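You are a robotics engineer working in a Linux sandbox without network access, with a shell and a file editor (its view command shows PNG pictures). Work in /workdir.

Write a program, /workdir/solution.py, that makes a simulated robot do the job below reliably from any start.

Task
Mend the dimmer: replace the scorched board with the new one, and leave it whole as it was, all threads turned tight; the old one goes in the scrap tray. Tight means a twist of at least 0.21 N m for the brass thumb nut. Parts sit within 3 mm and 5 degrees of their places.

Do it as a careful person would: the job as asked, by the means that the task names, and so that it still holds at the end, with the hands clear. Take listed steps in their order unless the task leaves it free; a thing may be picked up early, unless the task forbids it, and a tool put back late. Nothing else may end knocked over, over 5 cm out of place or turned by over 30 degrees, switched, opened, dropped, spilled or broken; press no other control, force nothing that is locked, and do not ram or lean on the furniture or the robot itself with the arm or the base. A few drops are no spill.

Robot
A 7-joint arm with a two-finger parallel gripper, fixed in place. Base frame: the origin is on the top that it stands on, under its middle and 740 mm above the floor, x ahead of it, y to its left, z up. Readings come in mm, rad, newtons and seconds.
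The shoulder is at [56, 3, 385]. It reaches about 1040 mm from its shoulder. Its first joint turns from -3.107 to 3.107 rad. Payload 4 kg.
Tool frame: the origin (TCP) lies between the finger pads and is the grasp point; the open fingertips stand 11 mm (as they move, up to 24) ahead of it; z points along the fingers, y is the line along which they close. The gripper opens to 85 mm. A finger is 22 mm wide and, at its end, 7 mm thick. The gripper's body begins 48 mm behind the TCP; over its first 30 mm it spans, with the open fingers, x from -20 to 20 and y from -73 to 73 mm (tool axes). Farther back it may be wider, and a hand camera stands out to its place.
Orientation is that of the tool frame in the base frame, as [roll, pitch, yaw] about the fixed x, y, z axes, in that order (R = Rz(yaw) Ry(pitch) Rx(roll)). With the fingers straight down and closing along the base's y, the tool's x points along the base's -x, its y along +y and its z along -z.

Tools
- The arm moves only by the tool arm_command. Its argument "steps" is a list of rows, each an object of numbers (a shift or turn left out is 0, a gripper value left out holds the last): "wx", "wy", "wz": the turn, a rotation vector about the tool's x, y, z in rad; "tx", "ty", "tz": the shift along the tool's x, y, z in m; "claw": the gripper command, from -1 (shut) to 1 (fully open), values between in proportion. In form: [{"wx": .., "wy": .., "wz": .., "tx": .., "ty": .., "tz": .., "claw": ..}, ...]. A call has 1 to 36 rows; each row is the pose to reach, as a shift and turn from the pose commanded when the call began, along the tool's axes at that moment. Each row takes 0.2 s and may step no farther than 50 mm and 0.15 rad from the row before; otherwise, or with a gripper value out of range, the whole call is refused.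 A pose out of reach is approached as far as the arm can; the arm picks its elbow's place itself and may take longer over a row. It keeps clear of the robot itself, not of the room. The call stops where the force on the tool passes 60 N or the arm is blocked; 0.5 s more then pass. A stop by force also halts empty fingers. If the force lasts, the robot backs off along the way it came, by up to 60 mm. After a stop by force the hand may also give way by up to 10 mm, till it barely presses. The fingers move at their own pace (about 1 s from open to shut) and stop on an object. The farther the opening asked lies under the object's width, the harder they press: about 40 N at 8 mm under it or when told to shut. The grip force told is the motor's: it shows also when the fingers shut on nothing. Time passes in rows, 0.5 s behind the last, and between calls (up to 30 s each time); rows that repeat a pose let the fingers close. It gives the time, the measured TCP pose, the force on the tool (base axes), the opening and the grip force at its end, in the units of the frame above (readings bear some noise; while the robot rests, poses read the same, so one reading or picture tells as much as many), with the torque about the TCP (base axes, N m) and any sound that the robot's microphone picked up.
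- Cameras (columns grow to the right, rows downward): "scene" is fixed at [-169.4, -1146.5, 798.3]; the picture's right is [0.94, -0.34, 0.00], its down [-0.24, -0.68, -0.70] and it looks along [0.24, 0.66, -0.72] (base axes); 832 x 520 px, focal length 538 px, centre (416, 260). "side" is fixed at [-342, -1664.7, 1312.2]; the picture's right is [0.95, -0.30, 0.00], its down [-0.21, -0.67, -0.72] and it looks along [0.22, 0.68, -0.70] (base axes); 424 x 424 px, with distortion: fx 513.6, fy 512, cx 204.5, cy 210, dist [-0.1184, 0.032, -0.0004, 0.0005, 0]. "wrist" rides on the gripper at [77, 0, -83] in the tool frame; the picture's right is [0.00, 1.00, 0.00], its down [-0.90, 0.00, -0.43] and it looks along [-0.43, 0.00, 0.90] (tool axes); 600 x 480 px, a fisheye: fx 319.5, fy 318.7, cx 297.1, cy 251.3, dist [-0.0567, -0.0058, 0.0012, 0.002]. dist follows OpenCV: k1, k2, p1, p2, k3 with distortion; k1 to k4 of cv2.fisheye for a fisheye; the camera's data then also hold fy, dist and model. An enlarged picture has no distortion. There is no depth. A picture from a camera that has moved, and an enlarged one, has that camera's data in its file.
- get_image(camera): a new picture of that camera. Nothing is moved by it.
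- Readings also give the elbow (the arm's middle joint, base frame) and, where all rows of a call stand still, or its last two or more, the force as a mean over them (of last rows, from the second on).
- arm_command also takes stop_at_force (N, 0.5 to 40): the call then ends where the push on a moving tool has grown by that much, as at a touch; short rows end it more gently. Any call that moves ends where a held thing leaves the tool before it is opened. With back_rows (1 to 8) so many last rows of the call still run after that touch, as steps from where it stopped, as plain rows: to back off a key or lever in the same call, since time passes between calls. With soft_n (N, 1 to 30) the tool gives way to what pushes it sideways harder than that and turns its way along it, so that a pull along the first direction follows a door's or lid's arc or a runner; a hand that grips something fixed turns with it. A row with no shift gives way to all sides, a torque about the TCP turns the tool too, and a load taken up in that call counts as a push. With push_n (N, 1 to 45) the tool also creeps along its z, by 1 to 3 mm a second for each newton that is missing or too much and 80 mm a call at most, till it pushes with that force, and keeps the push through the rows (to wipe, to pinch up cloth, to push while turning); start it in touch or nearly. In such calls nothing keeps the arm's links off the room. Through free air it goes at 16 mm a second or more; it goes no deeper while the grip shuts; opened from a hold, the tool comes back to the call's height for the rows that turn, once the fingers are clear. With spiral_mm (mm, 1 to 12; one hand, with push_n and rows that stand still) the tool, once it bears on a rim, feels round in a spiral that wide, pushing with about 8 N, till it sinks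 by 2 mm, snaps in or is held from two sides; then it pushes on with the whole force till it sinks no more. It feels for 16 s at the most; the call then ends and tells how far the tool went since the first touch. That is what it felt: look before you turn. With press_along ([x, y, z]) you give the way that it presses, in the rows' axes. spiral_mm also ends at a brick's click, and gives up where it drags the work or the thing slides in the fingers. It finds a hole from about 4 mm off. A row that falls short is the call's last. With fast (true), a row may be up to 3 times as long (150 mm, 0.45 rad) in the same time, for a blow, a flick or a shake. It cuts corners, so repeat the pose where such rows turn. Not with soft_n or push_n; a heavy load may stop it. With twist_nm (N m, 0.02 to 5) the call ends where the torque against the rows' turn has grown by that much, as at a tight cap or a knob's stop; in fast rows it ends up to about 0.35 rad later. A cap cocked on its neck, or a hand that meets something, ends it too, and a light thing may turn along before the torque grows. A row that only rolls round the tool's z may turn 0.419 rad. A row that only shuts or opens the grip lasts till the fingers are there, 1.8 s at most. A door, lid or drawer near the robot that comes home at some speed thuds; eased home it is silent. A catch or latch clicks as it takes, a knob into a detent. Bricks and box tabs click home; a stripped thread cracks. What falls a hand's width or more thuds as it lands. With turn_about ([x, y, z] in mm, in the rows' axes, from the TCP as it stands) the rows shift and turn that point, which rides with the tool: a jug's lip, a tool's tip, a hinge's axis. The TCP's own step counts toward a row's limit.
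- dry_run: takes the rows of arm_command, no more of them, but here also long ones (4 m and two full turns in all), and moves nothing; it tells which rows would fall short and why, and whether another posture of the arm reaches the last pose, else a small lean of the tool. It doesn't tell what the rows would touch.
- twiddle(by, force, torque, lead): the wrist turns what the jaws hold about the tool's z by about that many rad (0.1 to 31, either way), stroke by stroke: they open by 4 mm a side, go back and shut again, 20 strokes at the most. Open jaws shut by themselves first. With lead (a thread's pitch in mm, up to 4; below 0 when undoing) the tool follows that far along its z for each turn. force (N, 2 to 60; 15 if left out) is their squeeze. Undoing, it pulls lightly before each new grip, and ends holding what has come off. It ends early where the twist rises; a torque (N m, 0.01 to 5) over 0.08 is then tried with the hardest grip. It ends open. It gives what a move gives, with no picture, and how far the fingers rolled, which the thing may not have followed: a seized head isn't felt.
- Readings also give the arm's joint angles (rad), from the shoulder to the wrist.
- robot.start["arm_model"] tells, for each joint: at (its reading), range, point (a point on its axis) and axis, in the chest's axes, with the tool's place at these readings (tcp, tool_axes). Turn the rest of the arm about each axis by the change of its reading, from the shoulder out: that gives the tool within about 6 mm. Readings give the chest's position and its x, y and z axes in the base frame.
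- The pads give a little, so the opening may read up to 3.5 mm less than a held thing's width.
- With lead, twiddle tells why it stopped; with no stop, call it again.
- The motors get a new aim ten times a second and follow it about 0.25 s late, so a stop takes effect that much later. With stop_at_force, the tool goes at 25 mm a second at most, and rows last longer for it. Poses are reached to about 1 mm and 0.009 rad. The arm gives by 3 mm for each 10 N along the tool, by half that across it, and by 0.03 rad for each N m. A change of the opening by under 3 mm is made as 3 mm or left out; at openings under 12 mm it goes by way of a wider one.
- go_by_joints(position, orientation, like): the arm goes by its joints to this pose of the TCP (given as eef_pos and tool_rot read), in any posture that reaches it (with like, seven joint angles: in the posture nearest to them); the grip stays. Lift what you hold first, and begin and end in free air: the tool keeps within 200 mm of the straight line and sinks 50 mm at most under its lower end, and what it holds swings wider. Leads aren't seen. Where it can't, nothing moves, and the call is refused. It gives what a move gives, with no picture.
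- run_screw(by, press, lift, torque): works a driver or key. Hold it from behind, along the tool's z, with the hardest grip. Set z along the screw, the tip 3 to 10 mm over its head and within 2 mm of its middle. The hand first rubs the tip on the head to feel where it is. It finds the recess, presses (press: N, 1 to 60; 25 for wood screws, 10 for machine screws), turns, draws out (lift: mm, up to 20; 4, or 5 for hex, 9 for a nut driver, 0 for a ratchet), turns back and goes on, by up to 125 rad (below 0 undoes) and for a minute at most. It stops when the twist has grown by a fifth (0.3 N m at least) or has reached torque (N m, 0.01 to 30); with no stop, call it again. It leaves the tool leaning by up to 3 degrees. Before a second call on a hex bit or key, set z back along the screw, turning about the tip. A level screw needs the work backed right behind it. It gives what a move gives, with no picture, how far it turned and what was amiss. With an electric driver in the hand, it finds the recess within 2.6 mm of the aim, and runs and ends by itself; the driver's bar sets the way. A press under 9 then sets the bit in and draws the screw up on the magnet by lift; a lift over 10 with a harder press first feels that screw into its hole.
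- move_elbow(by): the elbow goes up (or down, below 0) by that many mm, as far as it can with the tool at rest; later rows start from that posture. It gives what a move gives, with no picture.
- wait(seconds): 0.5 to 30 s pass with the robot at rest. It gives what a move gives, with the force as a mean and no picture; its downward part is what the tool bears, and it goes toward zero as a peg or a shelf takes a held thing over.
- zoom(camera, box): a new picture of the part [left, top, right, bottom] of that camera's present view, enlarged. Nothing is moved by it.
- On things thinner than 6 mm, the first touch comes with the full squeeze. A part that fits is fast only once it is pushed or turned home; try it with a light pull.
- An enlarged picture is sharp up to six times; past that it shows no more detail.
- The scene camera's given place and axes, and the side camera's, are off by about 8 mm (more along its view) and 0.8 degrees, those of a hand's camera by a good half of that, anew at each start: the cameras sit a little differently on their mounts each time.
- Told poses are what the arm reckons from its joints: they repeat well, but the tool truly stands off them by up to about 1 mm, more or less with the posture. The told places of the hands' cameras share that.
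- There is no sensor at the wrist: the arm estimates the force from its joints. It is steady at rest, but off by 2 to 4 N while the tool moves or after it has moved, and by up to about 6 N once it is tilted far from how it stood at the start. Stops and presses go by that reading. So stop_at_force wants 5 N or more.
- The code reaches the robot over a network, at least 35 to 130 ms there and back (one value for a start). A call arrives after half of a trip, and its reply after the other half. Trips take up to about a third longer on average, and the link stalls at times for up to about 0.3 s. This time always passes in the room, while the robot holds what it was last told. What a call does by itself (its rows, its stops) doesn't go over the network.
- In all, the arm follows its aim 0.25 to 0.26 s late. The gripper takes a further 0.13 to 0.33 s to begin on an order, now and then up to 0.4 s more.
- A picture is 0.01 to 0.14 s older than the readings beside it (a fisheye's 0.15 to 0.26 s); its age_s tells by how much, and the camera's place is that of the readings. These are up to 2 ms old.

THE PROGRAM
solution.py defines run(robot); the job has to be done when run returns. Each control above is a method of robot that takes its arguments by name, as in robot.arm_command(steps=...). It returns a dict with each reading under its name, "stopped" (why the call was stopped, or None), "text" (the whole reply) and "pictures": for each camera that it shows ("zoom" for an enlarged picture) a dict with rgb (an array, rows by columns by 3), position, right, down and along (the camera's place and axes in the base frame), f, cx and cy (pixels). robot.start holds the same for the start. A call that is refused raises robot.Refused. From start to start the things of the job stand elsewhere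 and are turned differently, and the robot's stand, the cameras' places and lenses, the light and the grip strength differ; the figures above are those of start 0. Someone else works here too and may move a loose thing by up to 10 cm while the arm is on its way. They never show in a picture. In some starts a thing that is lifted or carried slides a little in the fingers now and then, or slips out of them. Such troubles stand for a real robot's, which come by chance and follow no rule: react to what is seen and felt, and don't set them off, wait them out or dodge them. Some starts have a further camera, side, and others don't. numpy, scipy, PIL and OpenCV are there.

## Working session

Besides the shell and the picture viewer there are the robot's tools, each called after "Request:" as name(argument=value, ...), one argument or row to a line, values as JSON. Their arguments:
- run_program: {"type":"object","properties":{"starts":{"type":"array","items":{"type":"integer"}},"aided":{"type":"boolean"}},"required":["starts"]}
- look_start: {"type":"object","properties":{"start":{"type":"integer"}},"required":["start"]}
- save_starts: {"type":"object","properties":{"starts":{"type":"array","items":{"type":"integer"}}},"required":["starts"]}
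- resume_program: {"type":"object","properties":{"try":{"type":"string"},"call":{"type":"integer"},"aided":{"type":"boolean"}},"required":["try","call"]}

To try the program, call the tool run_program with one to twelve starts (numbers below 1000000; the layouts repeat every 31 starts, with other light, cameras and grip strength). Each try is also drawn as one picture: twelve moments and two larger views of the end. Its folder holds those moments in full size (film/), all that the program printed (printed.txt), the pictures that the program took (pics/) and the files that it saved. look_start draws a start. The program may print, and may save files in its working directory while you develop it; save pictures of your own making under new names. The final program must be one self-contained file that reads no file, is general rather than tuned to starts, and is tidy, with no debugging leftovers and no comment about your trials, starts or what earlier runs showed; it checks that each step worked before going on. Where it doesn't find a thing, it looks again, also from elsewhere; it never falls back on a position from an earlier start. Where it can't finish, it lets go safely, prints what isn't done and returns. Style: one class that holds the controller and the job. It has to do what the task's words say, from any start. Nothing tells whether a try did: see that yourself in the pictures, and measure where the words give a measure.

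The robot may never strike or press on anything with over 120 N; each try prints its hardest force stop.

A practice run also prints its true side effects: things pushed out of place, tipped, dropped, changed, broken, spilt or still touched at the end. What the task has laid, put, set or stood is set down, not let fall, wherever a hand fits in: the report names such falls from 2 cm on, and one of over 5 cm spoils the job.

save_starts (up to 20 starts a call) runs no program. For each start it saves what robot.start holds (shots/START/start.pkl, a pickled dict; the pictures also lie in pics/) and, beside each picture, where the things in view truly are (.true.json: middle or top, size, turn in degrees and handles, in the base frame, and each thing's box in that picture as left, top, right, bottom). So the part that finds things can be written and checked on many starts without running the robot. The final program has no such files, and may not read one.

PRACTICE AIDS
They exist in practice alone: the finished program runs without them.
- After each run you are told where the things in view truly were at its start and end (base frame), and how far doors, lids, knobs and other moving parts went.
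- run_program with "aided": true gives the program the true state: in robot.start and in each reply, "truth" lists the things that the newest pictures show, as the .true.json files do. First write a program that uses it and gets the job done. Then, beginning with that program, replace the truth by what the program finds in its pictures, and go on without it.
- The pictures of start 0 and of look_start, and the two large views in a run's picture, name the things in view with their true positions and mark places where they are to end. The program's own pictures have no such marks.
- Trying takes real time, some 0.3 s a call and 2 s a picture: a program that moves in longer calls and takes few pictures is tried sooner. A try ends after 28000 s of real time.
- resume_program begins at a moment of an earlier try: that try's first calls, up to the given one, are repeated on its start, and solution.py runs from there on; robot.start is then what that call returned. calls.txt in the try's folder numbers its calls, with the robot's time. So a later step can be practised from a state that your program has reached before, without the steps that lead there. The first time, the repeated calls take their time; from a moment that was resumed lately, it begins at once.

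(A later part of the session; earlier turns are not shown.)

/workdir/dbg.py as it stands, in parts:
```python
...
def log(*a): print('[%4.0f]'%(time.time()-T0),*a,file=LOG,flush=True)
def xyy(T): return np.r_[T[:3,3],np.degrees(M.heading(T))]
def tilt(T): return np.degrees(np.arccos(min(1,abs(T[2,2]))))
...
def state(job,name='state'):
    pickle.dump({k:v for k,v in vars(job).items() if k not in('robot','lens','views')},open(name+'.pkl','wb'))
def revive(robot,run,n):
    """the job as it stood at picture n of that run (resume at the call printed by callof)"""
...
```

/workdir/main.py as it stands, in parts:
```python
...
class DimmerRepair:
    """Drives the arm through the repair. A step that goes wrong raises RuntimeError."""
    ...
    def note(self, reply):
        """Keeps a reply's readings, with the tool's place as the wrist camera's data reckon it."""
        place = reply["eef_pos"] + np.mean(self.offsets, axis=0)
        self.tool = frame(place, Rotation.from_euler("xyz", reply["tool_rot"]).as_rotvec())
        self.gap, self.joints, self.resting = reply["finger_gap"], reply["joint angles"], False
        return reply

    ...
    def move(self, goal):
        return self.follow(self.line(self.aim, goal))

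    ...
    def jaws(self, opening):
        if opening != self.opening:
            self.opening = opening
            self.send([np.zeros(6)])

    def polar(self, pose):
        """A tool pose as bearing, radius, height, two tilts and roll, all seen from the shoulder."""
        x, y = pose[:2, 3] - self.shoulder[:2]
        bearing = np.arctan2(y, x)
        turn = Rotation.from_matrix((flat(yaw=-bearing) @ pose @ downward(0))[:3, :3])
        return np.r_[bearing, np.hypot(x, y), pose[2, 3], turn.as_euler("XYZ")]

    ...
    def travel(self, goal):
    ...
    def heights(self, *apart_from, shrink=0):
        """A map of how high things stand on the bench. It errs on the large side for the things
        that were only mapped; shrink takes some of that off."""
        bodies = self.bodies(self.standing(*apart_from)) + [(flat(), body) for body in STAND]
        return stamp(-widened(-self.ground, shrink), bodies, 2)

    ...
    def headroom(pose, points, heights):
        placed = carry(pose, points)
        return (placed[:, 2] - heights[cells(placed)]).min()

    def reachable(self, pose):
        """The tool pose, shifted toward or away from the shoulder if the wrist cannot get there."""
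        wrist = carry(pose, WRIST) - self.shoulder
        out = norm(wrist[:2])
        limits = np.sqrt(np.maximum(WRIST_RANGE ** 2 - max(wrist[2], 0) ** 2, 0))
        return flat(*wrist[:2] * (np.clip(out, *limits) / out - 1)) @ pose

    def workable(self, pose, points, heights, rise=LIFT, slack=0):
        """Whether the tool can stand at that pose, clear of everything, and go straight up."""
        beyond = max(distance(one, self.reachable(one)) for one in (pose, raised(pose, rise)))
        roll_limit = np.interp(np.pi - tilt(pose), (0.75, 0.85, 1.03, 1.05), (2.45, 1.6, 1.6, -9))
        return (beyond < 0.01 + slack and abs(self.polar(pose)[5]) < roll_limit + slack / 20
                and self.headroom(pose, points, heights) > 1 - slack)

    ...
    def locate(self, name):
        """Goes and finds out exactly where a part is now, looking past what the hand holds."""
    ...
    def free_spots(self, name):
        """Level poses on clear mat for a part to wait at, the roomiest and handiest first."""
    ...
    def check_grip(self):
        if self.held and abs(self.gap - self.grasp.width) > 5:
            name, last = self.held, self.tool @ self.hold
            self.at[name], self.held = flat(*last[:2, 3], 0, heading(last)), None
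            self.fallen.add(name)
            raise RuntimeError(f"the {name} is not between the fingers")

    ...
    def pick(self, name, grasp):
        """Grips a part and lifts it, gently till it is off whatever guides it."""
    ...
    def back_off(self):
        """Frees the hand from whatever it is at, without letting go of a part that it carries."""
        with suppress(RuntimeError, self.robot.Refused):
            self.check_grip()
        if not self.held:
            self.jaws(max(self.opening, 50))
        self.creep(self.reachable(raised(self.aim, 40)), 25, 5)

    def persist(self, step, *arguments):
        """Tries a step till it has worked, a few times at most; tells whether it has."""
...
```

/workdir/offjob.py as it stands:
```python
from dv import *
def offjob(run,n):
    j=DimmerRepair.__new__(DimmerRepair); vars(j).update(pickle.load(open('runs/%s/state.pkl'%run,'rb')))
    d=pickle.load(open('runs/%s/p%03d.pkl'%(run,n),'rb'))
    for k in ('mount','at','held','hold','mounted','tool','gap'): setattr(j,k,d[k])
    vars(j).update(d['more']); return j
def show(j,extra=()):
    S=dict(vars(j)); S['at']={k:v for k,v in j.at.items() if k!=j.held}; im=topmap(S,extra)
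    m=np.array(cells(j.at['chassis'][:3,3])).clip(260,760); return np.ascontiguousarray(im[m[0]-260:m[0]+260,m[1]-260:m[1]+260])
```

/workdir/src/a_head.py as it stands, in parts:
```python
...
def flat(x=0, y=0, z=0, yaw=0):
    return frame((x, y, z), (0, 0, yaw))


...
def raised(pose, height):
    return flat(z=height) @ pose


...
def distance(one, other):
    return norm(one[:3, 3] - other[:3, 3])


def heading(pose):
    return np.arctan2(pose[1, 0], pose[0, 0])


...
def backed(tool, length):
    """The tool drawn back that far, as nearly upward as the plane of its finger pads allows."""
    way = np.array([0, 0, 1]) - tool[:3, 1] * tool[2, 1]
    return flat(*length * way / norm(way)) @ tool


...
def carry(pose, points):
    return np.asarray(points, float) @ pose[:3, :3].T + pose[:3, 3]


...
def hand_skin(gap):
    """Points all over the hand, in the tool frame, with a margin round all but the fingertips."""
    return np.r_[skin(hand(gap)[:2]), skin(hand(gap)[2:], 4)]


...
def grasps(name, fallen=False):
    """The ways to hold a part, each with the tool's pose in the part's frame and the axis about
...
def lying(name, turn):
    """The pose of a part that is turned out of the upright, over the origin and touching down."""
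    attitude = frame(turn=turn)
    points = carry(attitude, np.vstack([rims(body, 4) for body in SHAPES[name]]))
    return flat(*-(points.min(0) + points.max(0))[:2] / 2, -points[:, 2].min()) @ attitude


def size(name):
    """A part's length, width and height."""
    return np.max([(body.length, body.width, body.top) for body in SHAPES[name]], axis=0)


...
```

```bash
cd /workdir && grep -v '^ *miss' runs/032_start26/log.txt | grep -v '  #' | cut -c1-200 | head -150
```

```text
[ 463] DROP first nut 60 0 -50 None
[ 463] locate first nut
[ 468]  fit p001 nut  q 0.93 n 75 [603.7  225.49  -0.     0.01] change [ 0.7   0.49 -0.   -0.    0.    0.01]
[ 468] pick first nut
[ 473]  fit p002 nut  q 0.95 n 74 [603.42 225.51  -0.     0.01] change [-0.28  0.02 -0.   -0.   -0.    0.01]
[ 482]  fit p003 nut HELD q 0.95 n 50 [603.06 225.22  -0.47  -0.09] change [-0.62 -0.44 -0.26 -0.17  0.28 -0.  ]
[ 482]  fit p003 nut HELD q 0.95 n 50 [603.06 225.22  -0.47  -0.09] change [-0.62 -0.44 -0.25 -0.17  0.28 -0.  ]
[ 490] back_off
[ 492] locate first nut
[ 492] locate_fallen first nut
[ 533]  fit p009 nut  q 0.60 n 291 [590.22 218.74  21.57 -74.88] change [ 1.54  1.15  3.39  8.64 -9.18 -0.12]
[ 534]  fit p009 nut  q 0.67 n 291 [590.27 218.74  21.4  -74.86] change [ 0.01 -0.06  0.17  1.08 -1.83 -0.03]
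[ 534]  fit p009 nut  q 0.60 n 291 [590.22 218.74  21.57 105.15] change [-1.54 -1.15  3.39 -8.63  9.16 -0.15]
[ 534]  fit p009 nut  q 0.67 n 291 [590.27 218.74  21.4  105.16] change [-0.01  0.05  0.17 -1.09  1.84 -0.02]
[ 535]  fit p009 nut  q 0.28 n 270 [578.4  215.62  13.85 -74.33] change [-0.2   2.13 -1.25 -2.04  0.17 -0.05]
[ 535]  fit p009 nut  q 0.29 n 269 [578.32 215.61  13.58 -74.59] change [-0.06  0.28 -0.03  0.59  0.27 -0.04]
[ 535]  fit p009 nut  q 0.27 n 270 [578.46 215.74  14.22 105.55] change [ 0.22 -1.75 -1.23  3.   -0.26  0.09]
[ 536]  fit p009 nut  q 0.31 n 270 [578.32 215.63  13.65 105.31] change [ 0.05 -0.59 -0.03 -1.36 -0.23  0.05]
[ 537]  fit p009 nut  q 0.94 n 226 [590.27 218.63  -0.25 -75.07] change [-2.63  2.42 -3.1   9.25 11.1   0.04]
[ 537]  fit p009 nut  q 0.98 n 225 [590.42 218.7   -0.02 -75.05] change [-0.03  0.16  0.23  0.53  0.17  0.02]
[ 537]  fit p009 nut  q 0.94 n 226 [590.28 218.63  -0.25 104.92] change [  2.63  -2.42  -3.11  -9.26 -11.09   0.03]
[ 537]  fit p009 nut  q 0.98 n 225 [590.42 218.69  -0.02 104.94] change [ 0.02 -0.16  0.23 -0.52 -0.15  0.03]
[ 538]  fit p009 nut  q 0.25 n 266 [601.28 221.04   8.88 -73.54] change [-0.17 -3.25 -1.35 -7.52  0.65 -0.05]
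[ 538]  fit p009 nut  q 0.31 n 264 [601.18 221.12   7.95 -72.55] change [-0.29 -0.88 -0.19 -3.65  1.02  0.02]
[ 538]  fit p009 nut  q 0.27 n 266 [601.24 221.19   8.64 107.24] change [ 0.37  3.45 -1.39  8.11 -1.41  0.06]
[ 539]  fit p009 nut  q 0.31 n 264 [601.16 221.2    7.98 107.87] change [ 0.17  0.63 -0.13  3.18 -0.65  0.01]
[ 539] FOUND first nut [590.42 218.7    8.  ] yaw -91 tilt 0 | truth ([589.0, 220.0, 8.0], 136.0, 0)
[ 539] pick first nut
[ 551]  fit p010 nut  q 0.96 n 74 [590.28 218.8   -0.   -90.71] change [-0.09 -0.14 -0.   -0.    0.    0.01]
[ 559]  fit p011 nut HELD q 0.94 n 49 [589.85 218.25  -0.51 -90.69] change [ 0.47 -0.58 -0.49 -0.3  -0.   -0.  ]
[ 559]  fit p011 nut HELD q 0.94 n 49 [589.85 218.25  -0.51 -90.69] change [ 0.47 -0.58 -0.49 -0.3  -0.   -0.  ]
[ 559] set_down bench
[ 570]  fit p012 nut HELD q 0.94 n 49 [604.03 224.33  54.18   0.11] change [ 0.51 -0.75 -0.67 -0.37 -0.08 -0.  ]
[ 570]  fit p012 nut HELD q 0.94 n 49 [604.03 224.33  54.18   0.11] change [ 0.51 -0.75 -0.67 -0.37 -0.08 -0.  ]
[ 583] lowered first nut 0 True gap -0.3 [603. 225.   0.   0.]
[ 588]  fit p013 nut  q 0.97 n 74 [604.31 225.07  -0.65   0.  ] change [ 1.31  0.07 -0.65 -0.    0.    0.  ]
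[ 588] FOUND first nut [603. 225.   8.] yaw 0 tilt 0 | truth ([603.0, 226.0, 8.0], -134.0, 0)
[ 588] DROP bar 60 45 0 None
[ 588] locate bar
[ 593]  fit p014 bar  q 0.96 n 146 [422.63 207.08  -0.    39.84] change [-0.23  0.3  -0.    0.   -0.   -0.16]
[ 594] pick bar
[ 599]  fit p015 bar  q 0.97 n 140 [422.66 207.    -0.    39.83] change [-0.03 -0.09 -0.    0.   -0.   -0.01]
[ 611]  fit p016 bar HELD q 0.92 n 106 [422.82 207.37  -0.05  39.84] change [ 0.19 -0.06 -0.23  0.01  0.22 -0.14]
[ 611]  fit p016 bar HELD q 0.92 n 106 [422.82 207.37  -0.06  39.84] change [ 0.19 -0.06 -0.23  0.01  0.22 -0.14]
[ 619] back_off
[ 621] locate bar
[ 621] locate_fallen bar
[ 668]  fit p022 bar  q 0.82 n 582 [ 387.93  249.27   -1.43 -140.31] change [ 0.35 -0.8  -2.4  -8.23 -0.52 -0.18]
[ 668]  fit p022 bar  q 0.81 n 582 [ 387.92  249.27   -1.45 -140.31] change [ 0.    0.   -0.01 -0.01  0.   -0.  ]
[ 668]  fit p022 bar  q 0.82 n 582 [387.92 249.27  -1.43  39.69] change [-0.35  0.8  -2.4   8.24  0.52 -0.18]
[ 669]  fit p022 bar  q 0.82 n 582 [387.92 249.26  -1.43  39.69] change [-0.   -0.    0.   -0.01 -0.01  0.  ]
[ 669]  fit p022 bar  q 0.53 n 534 [ 389.38  246.57    2.7  -140.26] change [ 0.93 -4.71  3.07 10.28 -0.04  0.53]
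[ 669]  fit p022 bar  q 0.52 n 536 [ 389.29  246.65    2.77 -140.28] change [ 0.02  0.1   0.09 -0.06 -0.02 -0.01]
[ 670]  fit p022 bar  q 0.50 n 466 [390.75 245.21   4.58  39.73] change [ -0.74   3.17   0.87 -19.75   0.02   0.51]
[ 670]  fit p022 bar  q 0.57 n 510 [390.61 245.73   8.22  39.68] change [  0.22  -3.41  -1.35 -10.11   0.07  -0.01]
[ 671]  fit p022 bar  q 0.81 n 510 [ 387.72  249.41   10.37 -140.31] change [ 0.33 -0.88  2.52 -8.19  0.51  0.18]
[ 671]  fit p022 bar  q 0.81 n 510 [ 387.73  249.41   10.38 -140.31] change [-0.01  0.   -0.01  0.02  0.01 -0.  ]
[ 672]  fit p022 bar  q 0.81 n 510 [387.72 249.41  10.37  39.69] change [-0.33  0.89  2.52  8.2  -0.51  0.18]
[ 672]  fit p022 bar  q 0.81 n 510 [387.73 249.41  10.38  39.69] change [ 0.01 -0.   -0.01 -0.02 -0.01 -0.  ]
[ 673]  fit p022 bar  q 0.51 n 582 [ 384.67  252.79    0.3  -140.26] change [ 0.57  5.81  0.65 29.48 -0.05 -0.53]
[ 673]  fit p022 bar  q 0.55 n 582 [ 384.54  252.66    0.59 -140.31] change [ 0.19 -0.21  0.2   0.09  0.08  0.  ]
[ 674]  fit p022 bar  q 0.40 n 558 [380.99 255.93  -2.17  39.64] change [-1.41 -7.47 -4.45 -3.51 -0.2  -0.39]
[ 674]  fit p022 bar  q 0.44 n 558 [382.09 255.45  -1.37  39.69] change [ 0.55  0.54  1.22 -5.31  0.05 -0.01]
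[ 674] FOUND bar [387.92 249.26   5.9 ] yaw 40 tilt 0 | truth ([387.0, 250.0, 6.0], 40.0, 180)
[ 674] pick bar
[ 688]  fit p023 bar  q 0.97 n 140 [388.31 249.24  -0.    39.67] change [ 0.28 -0.27 -0.    0.   -0.   -0.02]
[ 696]  fit p024 bar HELD q 0.92 n 107 [388.28 249.32  -0.09  39.69] change [-0.21 -0.05 -0.17  0.02  0.16 -0.07]
[ 696]  fit p024 bar HELD q 0.92 n 107 [388.28 249.32  -0.09  39.69] change [-0.21 -0.05 -0.17  0.02  0.17 -0.07]
[ 696] set_down bench
[ 705]  fit p025 bar HELD q 0.92 n 107 [422.83 206.61  55.06  39.67] change [-0.21 -0.05 -0.31  0.02  0.26 -0.08]
[ 705]  fit p025 bar HELD q 0.92 n 107 [422.83 206.61  55.06  39.67] change [-0.21 -0.05 -0.31  0.02  0.26 -0.09]
[ 715] lowered bar 0 True gap 0.1 [423. 207.   0.  40.]
[ 719]  fit p026 bar  q 0.97 n 140 [423.41 206.68  -0.    40.25] change [ 0.11 -0.51 -0.    0.   -0.    0.25]
[ 719] FOUND bar [423.  207.    5.9] yaw 40 tilt 0 | truth ([422.0, 208.0, 6.0], 40.0, 180)
[ 719] DROP cover 70 50 0 None
[ 719] locate cover
[ 726]  fit p027 cover  q 0.86 n 182 [675.58 -45.43   0.     0.13] change [ 0.58 -0.43  0.    0.    0.    0.13]
[ 726] pick cover
[ 731]  fit p028 cover  q 0.18 n 138 [678.6  -46.75  -0.    -1.07] change [ 3.01 -1.32 -0.    0.   -0.   -1.21]
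[ 731] !! pick raised the cover does not show where it should
```

View /workdir/runs/032_start26/film.png

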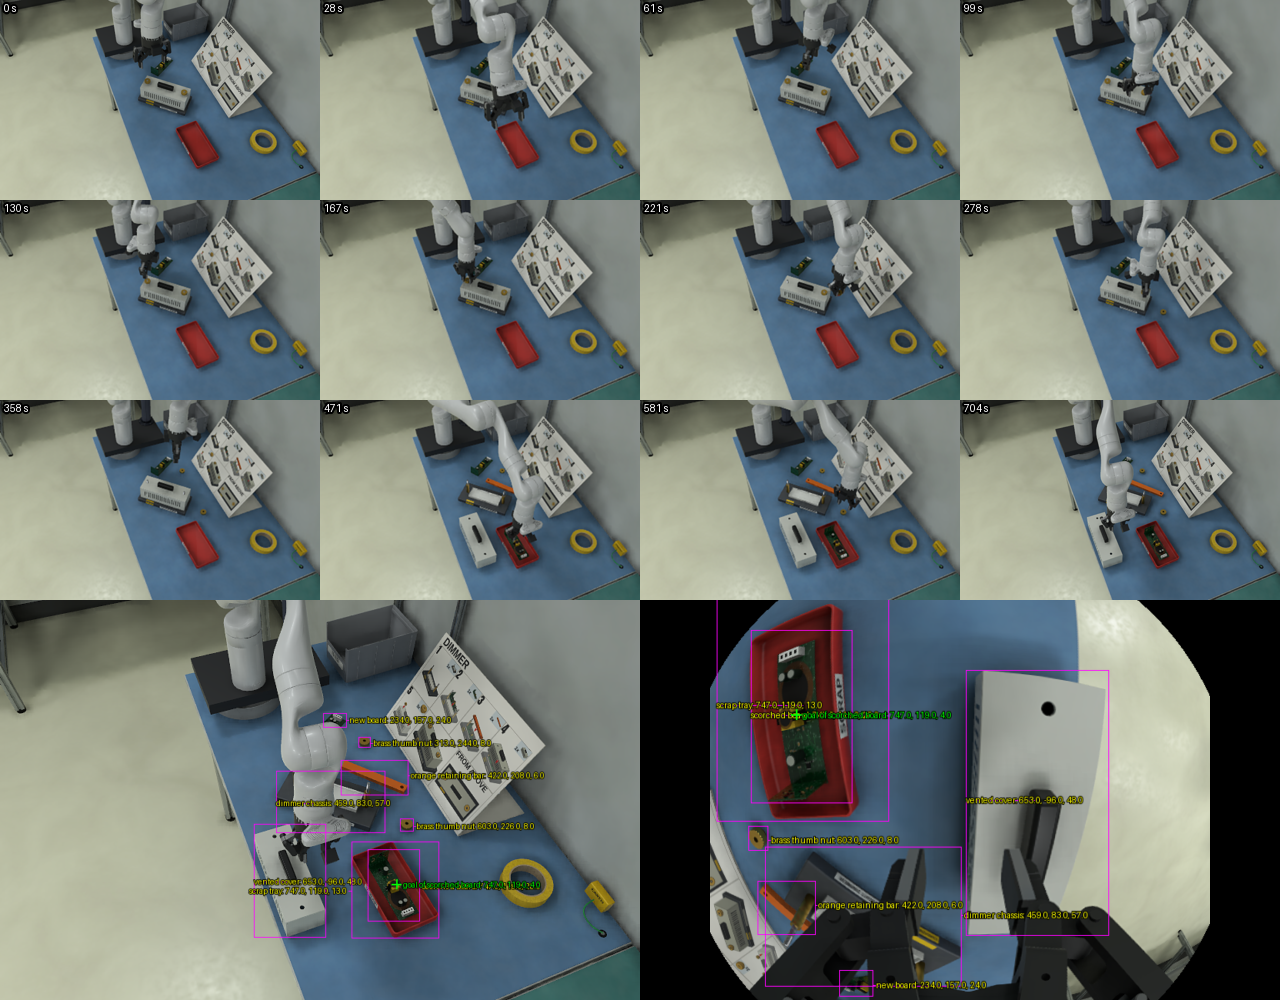

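```bash
cd /workdir && cat > drops.py <<'E'
import sys; sys.path.insert(0,'/workdir')
import dbg, main as M, numpy as np, json
from contextlib import suppress
from itertools import product
def drop(j,spy,name,angle,height=3,where=None):
    """lets the part go turned by angle (deg), height above the bench, at where=(x,y,yaw) in the chassis frame"""
    dbg.log('DROP',name,angle,height,where)
    j.locate(name)
    H=j.heights(name); p=j.at[name]
    if where is not None: spots=[j.at['chassis']@M.flat(*where[:2],0,np.radians(where[2]+k)) for k in (0,180)]
    else:
        j.fallen.add(name); spots=j.free_spots(name)[:300]; j.fallen.discard(name)
    for g,s in product(M.grasps(name,True),(1,-1)):
        pts=M.hand_skin(g.opening)
        if not j.workable(p@g.pose,pts,H): continue
        att=M.raised(M.lying(name,s*np.radians(angle)*g.axis),height)
        ok=[sp for sp in spots if j.workable(sp@att@g.pose,pts,H)] if M.carry(att@g.pose,pts)[:,2].min()>1 else []
        if ok: break
    else: raise ValueError('no way')
    j.pick(name,g); tool=ok[0]@att@M.inv(j.hold)
    j.travel(M.raised(tool,40)); j.move(tool)
    j.jaws(min(j.grasp.width+35,85)); j.note(spy.wait(seconds=1))
    with suppress(RuntimeError): j.check_grip()
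    j.move(M.backed(j.aim,50)); j.back_off()
def report(j,spy,name):
    key={'cover':'cover','bar':'bar','new board':'new board','old board':'scorched'}.get(name,'nut')
    T=[t for t in (spy.truth or []) if key in t['name']]
    T.sort(key=lambda t:np.hypot(*(np.array(t['centre'][:2])-j.at[name][:2,3])))
    c=M.carry(j.at[name],(0,0,M.size(name)[2]/2))
    dbg.log('FOUND',name,c,'yaw %.0f tilt %.0f'%(np.degrees(M.heading(j.at[name])),np.degrees(M.tilt(j.at[name]))),'| truth',T and (T[0]['centre'],T[0]['yaw'],T[0]['tilt']))
def trials(j,spy,todo):
    lf=M.DimmerRepair.locate_fallen
    def lf2(self,name):
        dbg.log('locate_fallen',name)
        try: lf(self,name)
        finally: report(self,spy,name)
    M.DimmerRepair.locate_fallen=lf2
    for t in todo:
        try:
            if not j.persist(drop,j,spy,*t): print('drop failed',t); dbg.state(j); return
        except ValueError as e: print(t,e); continue
        ok=j.persist(j.transfer,t[0],'bench'); print(t,ok,spy.n); report(j,spy,t[0]); dbg.state(j)
        if not ok and j.held: return
E
cat > solution.py <<'E'
import sys; sys.path.insert(0,'/workdir')
import dbg, drops
def run(robot):
    j=dbg.revive(robot,'031_start26',50)
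    drops.trials(j,j.robot,[('first nut',115,12),('bar',88,2),('new board',88,2),('cover',80,2)])
E
python - <<'E'
# offline check that the drops can be planned
from offjob import *
import drops
j=offjob('031_start26',50); j.fallen=set(); j.held=None
for name,angle,height in [('first nut',115,12),('first nut',105,12),('bar',88,2),('bar',80,2),('new board',88,2),('cover',80,2),('cover',60,2)]:
    H=j.heights(name); p=j.at[name]; j.fallen={name}; spots=j.free_spots(name)[:300]
    for g,s in product(grasps(name,True),(1,-1)):
        pts=hand_skin(g.opening)
        if not j.workable(p@g.pose,pts,H): continue
        att=raised(lying(name,s*np.radians(angle)*g.axis),height)
        ok=[sp for sp in spots if j.workable(sp@att@g.pose,pts,H)] if carry(att@g.pose,pts)[:,2].min()>1 else []
        if ok: print(name,angle,'ok',xyy(ok[0]),g.width,180-np.degrees(tilt(p@g.pose)),180-np.degrees(tilt(att@g.pose))); break
    else: print(name,angle,'no')
E
```

```text
first nut 115 no
first nut 105 no
bar 88 no
bar 80 no
new board 88 ok [333. -45.   0. 140.] 22.3 34.99999985641054 52.999999999999986
cover 80 no
cover 60 no
```

```bash
cd /workdir && python - <<'E'
s=open('drops.py').read()
a=s.index("    for g,s in product"); b=s.index("    j.pick(name,g)")
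s=s[:a]+"    g,att,ok=choose(j,name,angle,height,spots,H)\n"+s[b:]
s=s.replace("def drop(","""def choose(j,name,angle,height,spots,H):
    p=j.at[name]; out=[]
    for g,s in product(M.grasps(name,True),(1,-1)):
        pts=M.hand_skin(g.opening)
        if not j.workable(p@g.pose,pts,H): continue
        att=M.raised(M.lying(name,s*np.radians(angle)*g.axis),height)
        extra=max(0,3-M.carry(att@g.pose,M.hand_skin(min(g.width+35,85)))[:,2].min()); att=M.raised(att,extra)
        t=180-np.degrees(M.tilt(att@g.pose))
        if t<72: out.append((extra+0.2*t,g,att))
    for _,g,att in sorted(out,key=lambda x:x[0]):
        pts=M.hand_skin(g.opening)
        for sp in spots:
            T=sp@att@g.pose
            if M.distance(T,j.reachable(T))<.1 and M.distance(M.raised(T,60),j.reachable(M.raised(T,60)))<.1 and abs(j.polar(T)[5])<1.6 and j.headroom(T,pts,H)>1: return g,att,[sp]
    raise ValueError('no way')
def drop(""")
open('drops.py','w').write(s)
from offjob import *
import drops
j=offjob('031_start26',50); j.fallen=set(); j.held=None
for name,angle,height in [('first nut',115,12),('first nut',105,5),('first nut',90,1),('bar',70,2),('bar',80,2),('new board',88,2),('cover',80,2),('cover',60,2)]:
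    H=j.heights(name); p=j.at[name]; j.fallen={name}; spots=j.free_spots(name)[:300]
    try: g,att,ok=drops.choose(j,name,angle,height,spots,H); print(name,angle,'ok',xyy(ok[0]),g.width,180-np.degrees(tilt(p@g.pose)),180-np.degrees(tilt(att@g.pose)),att[2,3]-lying(name,np.radians(angle)*g.axis)[2,3])
    except ValueError: print(name,angle,'no')
E
```

```text
first nut 115 no
first nut 105 ok [333. -45.   0.   0.] 29.5 41.99999999999997 63.0 45.9713591975488
first nut 90 ok [513. -45.   0. -90.] 29.5 28.0 61.999999999999986 1.0
bar 70 ok [333. -45.   0. -30.] 24 0.0 69.99999999999999 41.71663278506082
bar 80 no
new board 88 ok [333. -45.   0. 140.] 22.3 41.99999985641054 46.0 2.0
cover 80 no
cover 60 ok [675. -45.   0.   0.] 18 0.0 59.999999999999986 2.0
```

```bash
cd /workdir && cat > solution.py <<'E'
import sys; sys.path.insert(0,'/workdir')
import dbg, drops
def run(robot):
    j=dbg.revive(robot,'031_start26',50)
    drops.trials(j,j.robot,[('first nut',90,1),('first nut',105,5),('new board',88,2),('cover',60,2),('bar',70,2)])
E
```

```text
(no output)
```

Request:
resume_program(
  try="031_start26",
  call=248,
  aided=true,
)

```text
start 26: the program ran to its end; ended at 909 s after 236 calls; force stops 0; side effects: none; picture: runs/033_start26/film.png
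truly, at the start (base frame, mm): dimmer chassis middle [459.0, 83.0, 57.0], turned 47.0 degrees; new board middle [234.0, 157.0, 24.0], turned 123.0 degrees; vented cover middle [459.0, 83.0, 72.0], turned 47.0 degrees; brass thumb nut middle [395.0, 15.0, 103.0], turned 47.0 degrees; brass thumb nut middle [523.0, 152.0, 103.0], turned 47.0 degrees; scrap top [747.0, 119.0, 4.0], turned 3.0 degrees; scrap tray middle [747.0, 119.0, 13.0], turned 3.0 degrees
truly, at the end (base frame, mm): dimmer chassis middle [459.0, 83.0, 57.0], turned 47.0 degrees; new board middle [332.0, -44.0, 25.0], turned 141.0 degrees; orange retaining bar middle [421.0, 208.0, 6.0], turned 40.0 degrees; vented cover middle [675.0, -43.0, 48.0], turned 0.0 degrees; brass thumb nut middle [602.0, 226.0, 8.0], turned -8.0 degrees; brass thumb nut middle [313.0, 244.0, 8.0], turned -64.0 degrees; scorched board middle [747.0, 119.0, 28.0], turned 3.0 degrees; scrap top [747.0, 119.0, 4.0], turned 3.0 degrees
('first nut', 90, 1) True 75
('first nut', 105, 5) True 145
Trouble: there is no room to look at the new board.
Trouble: there is no room to look at the new board.
Trouble: there is no room to look at the new board.
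Trouble: there is no room to look at the new board.
Trouble: there is no room to look at the new board.
Trouble: there is no room to look at the new board.
('new board', 88, 2) False 222
Trouble: the arm was stopped on its way (out of reach).
Trouble: the arm was stopped on its way (out of reach).
Trouble: the arm was stopped on its way (out of reach).
Trouble: the arm was stopped on its way (out of reach).
Trouble: the arm was stopped on its way (out of reach).
Trouble: the arm was stopped on its way (out of reach).
drop failed ('cover', 60, 2)
```

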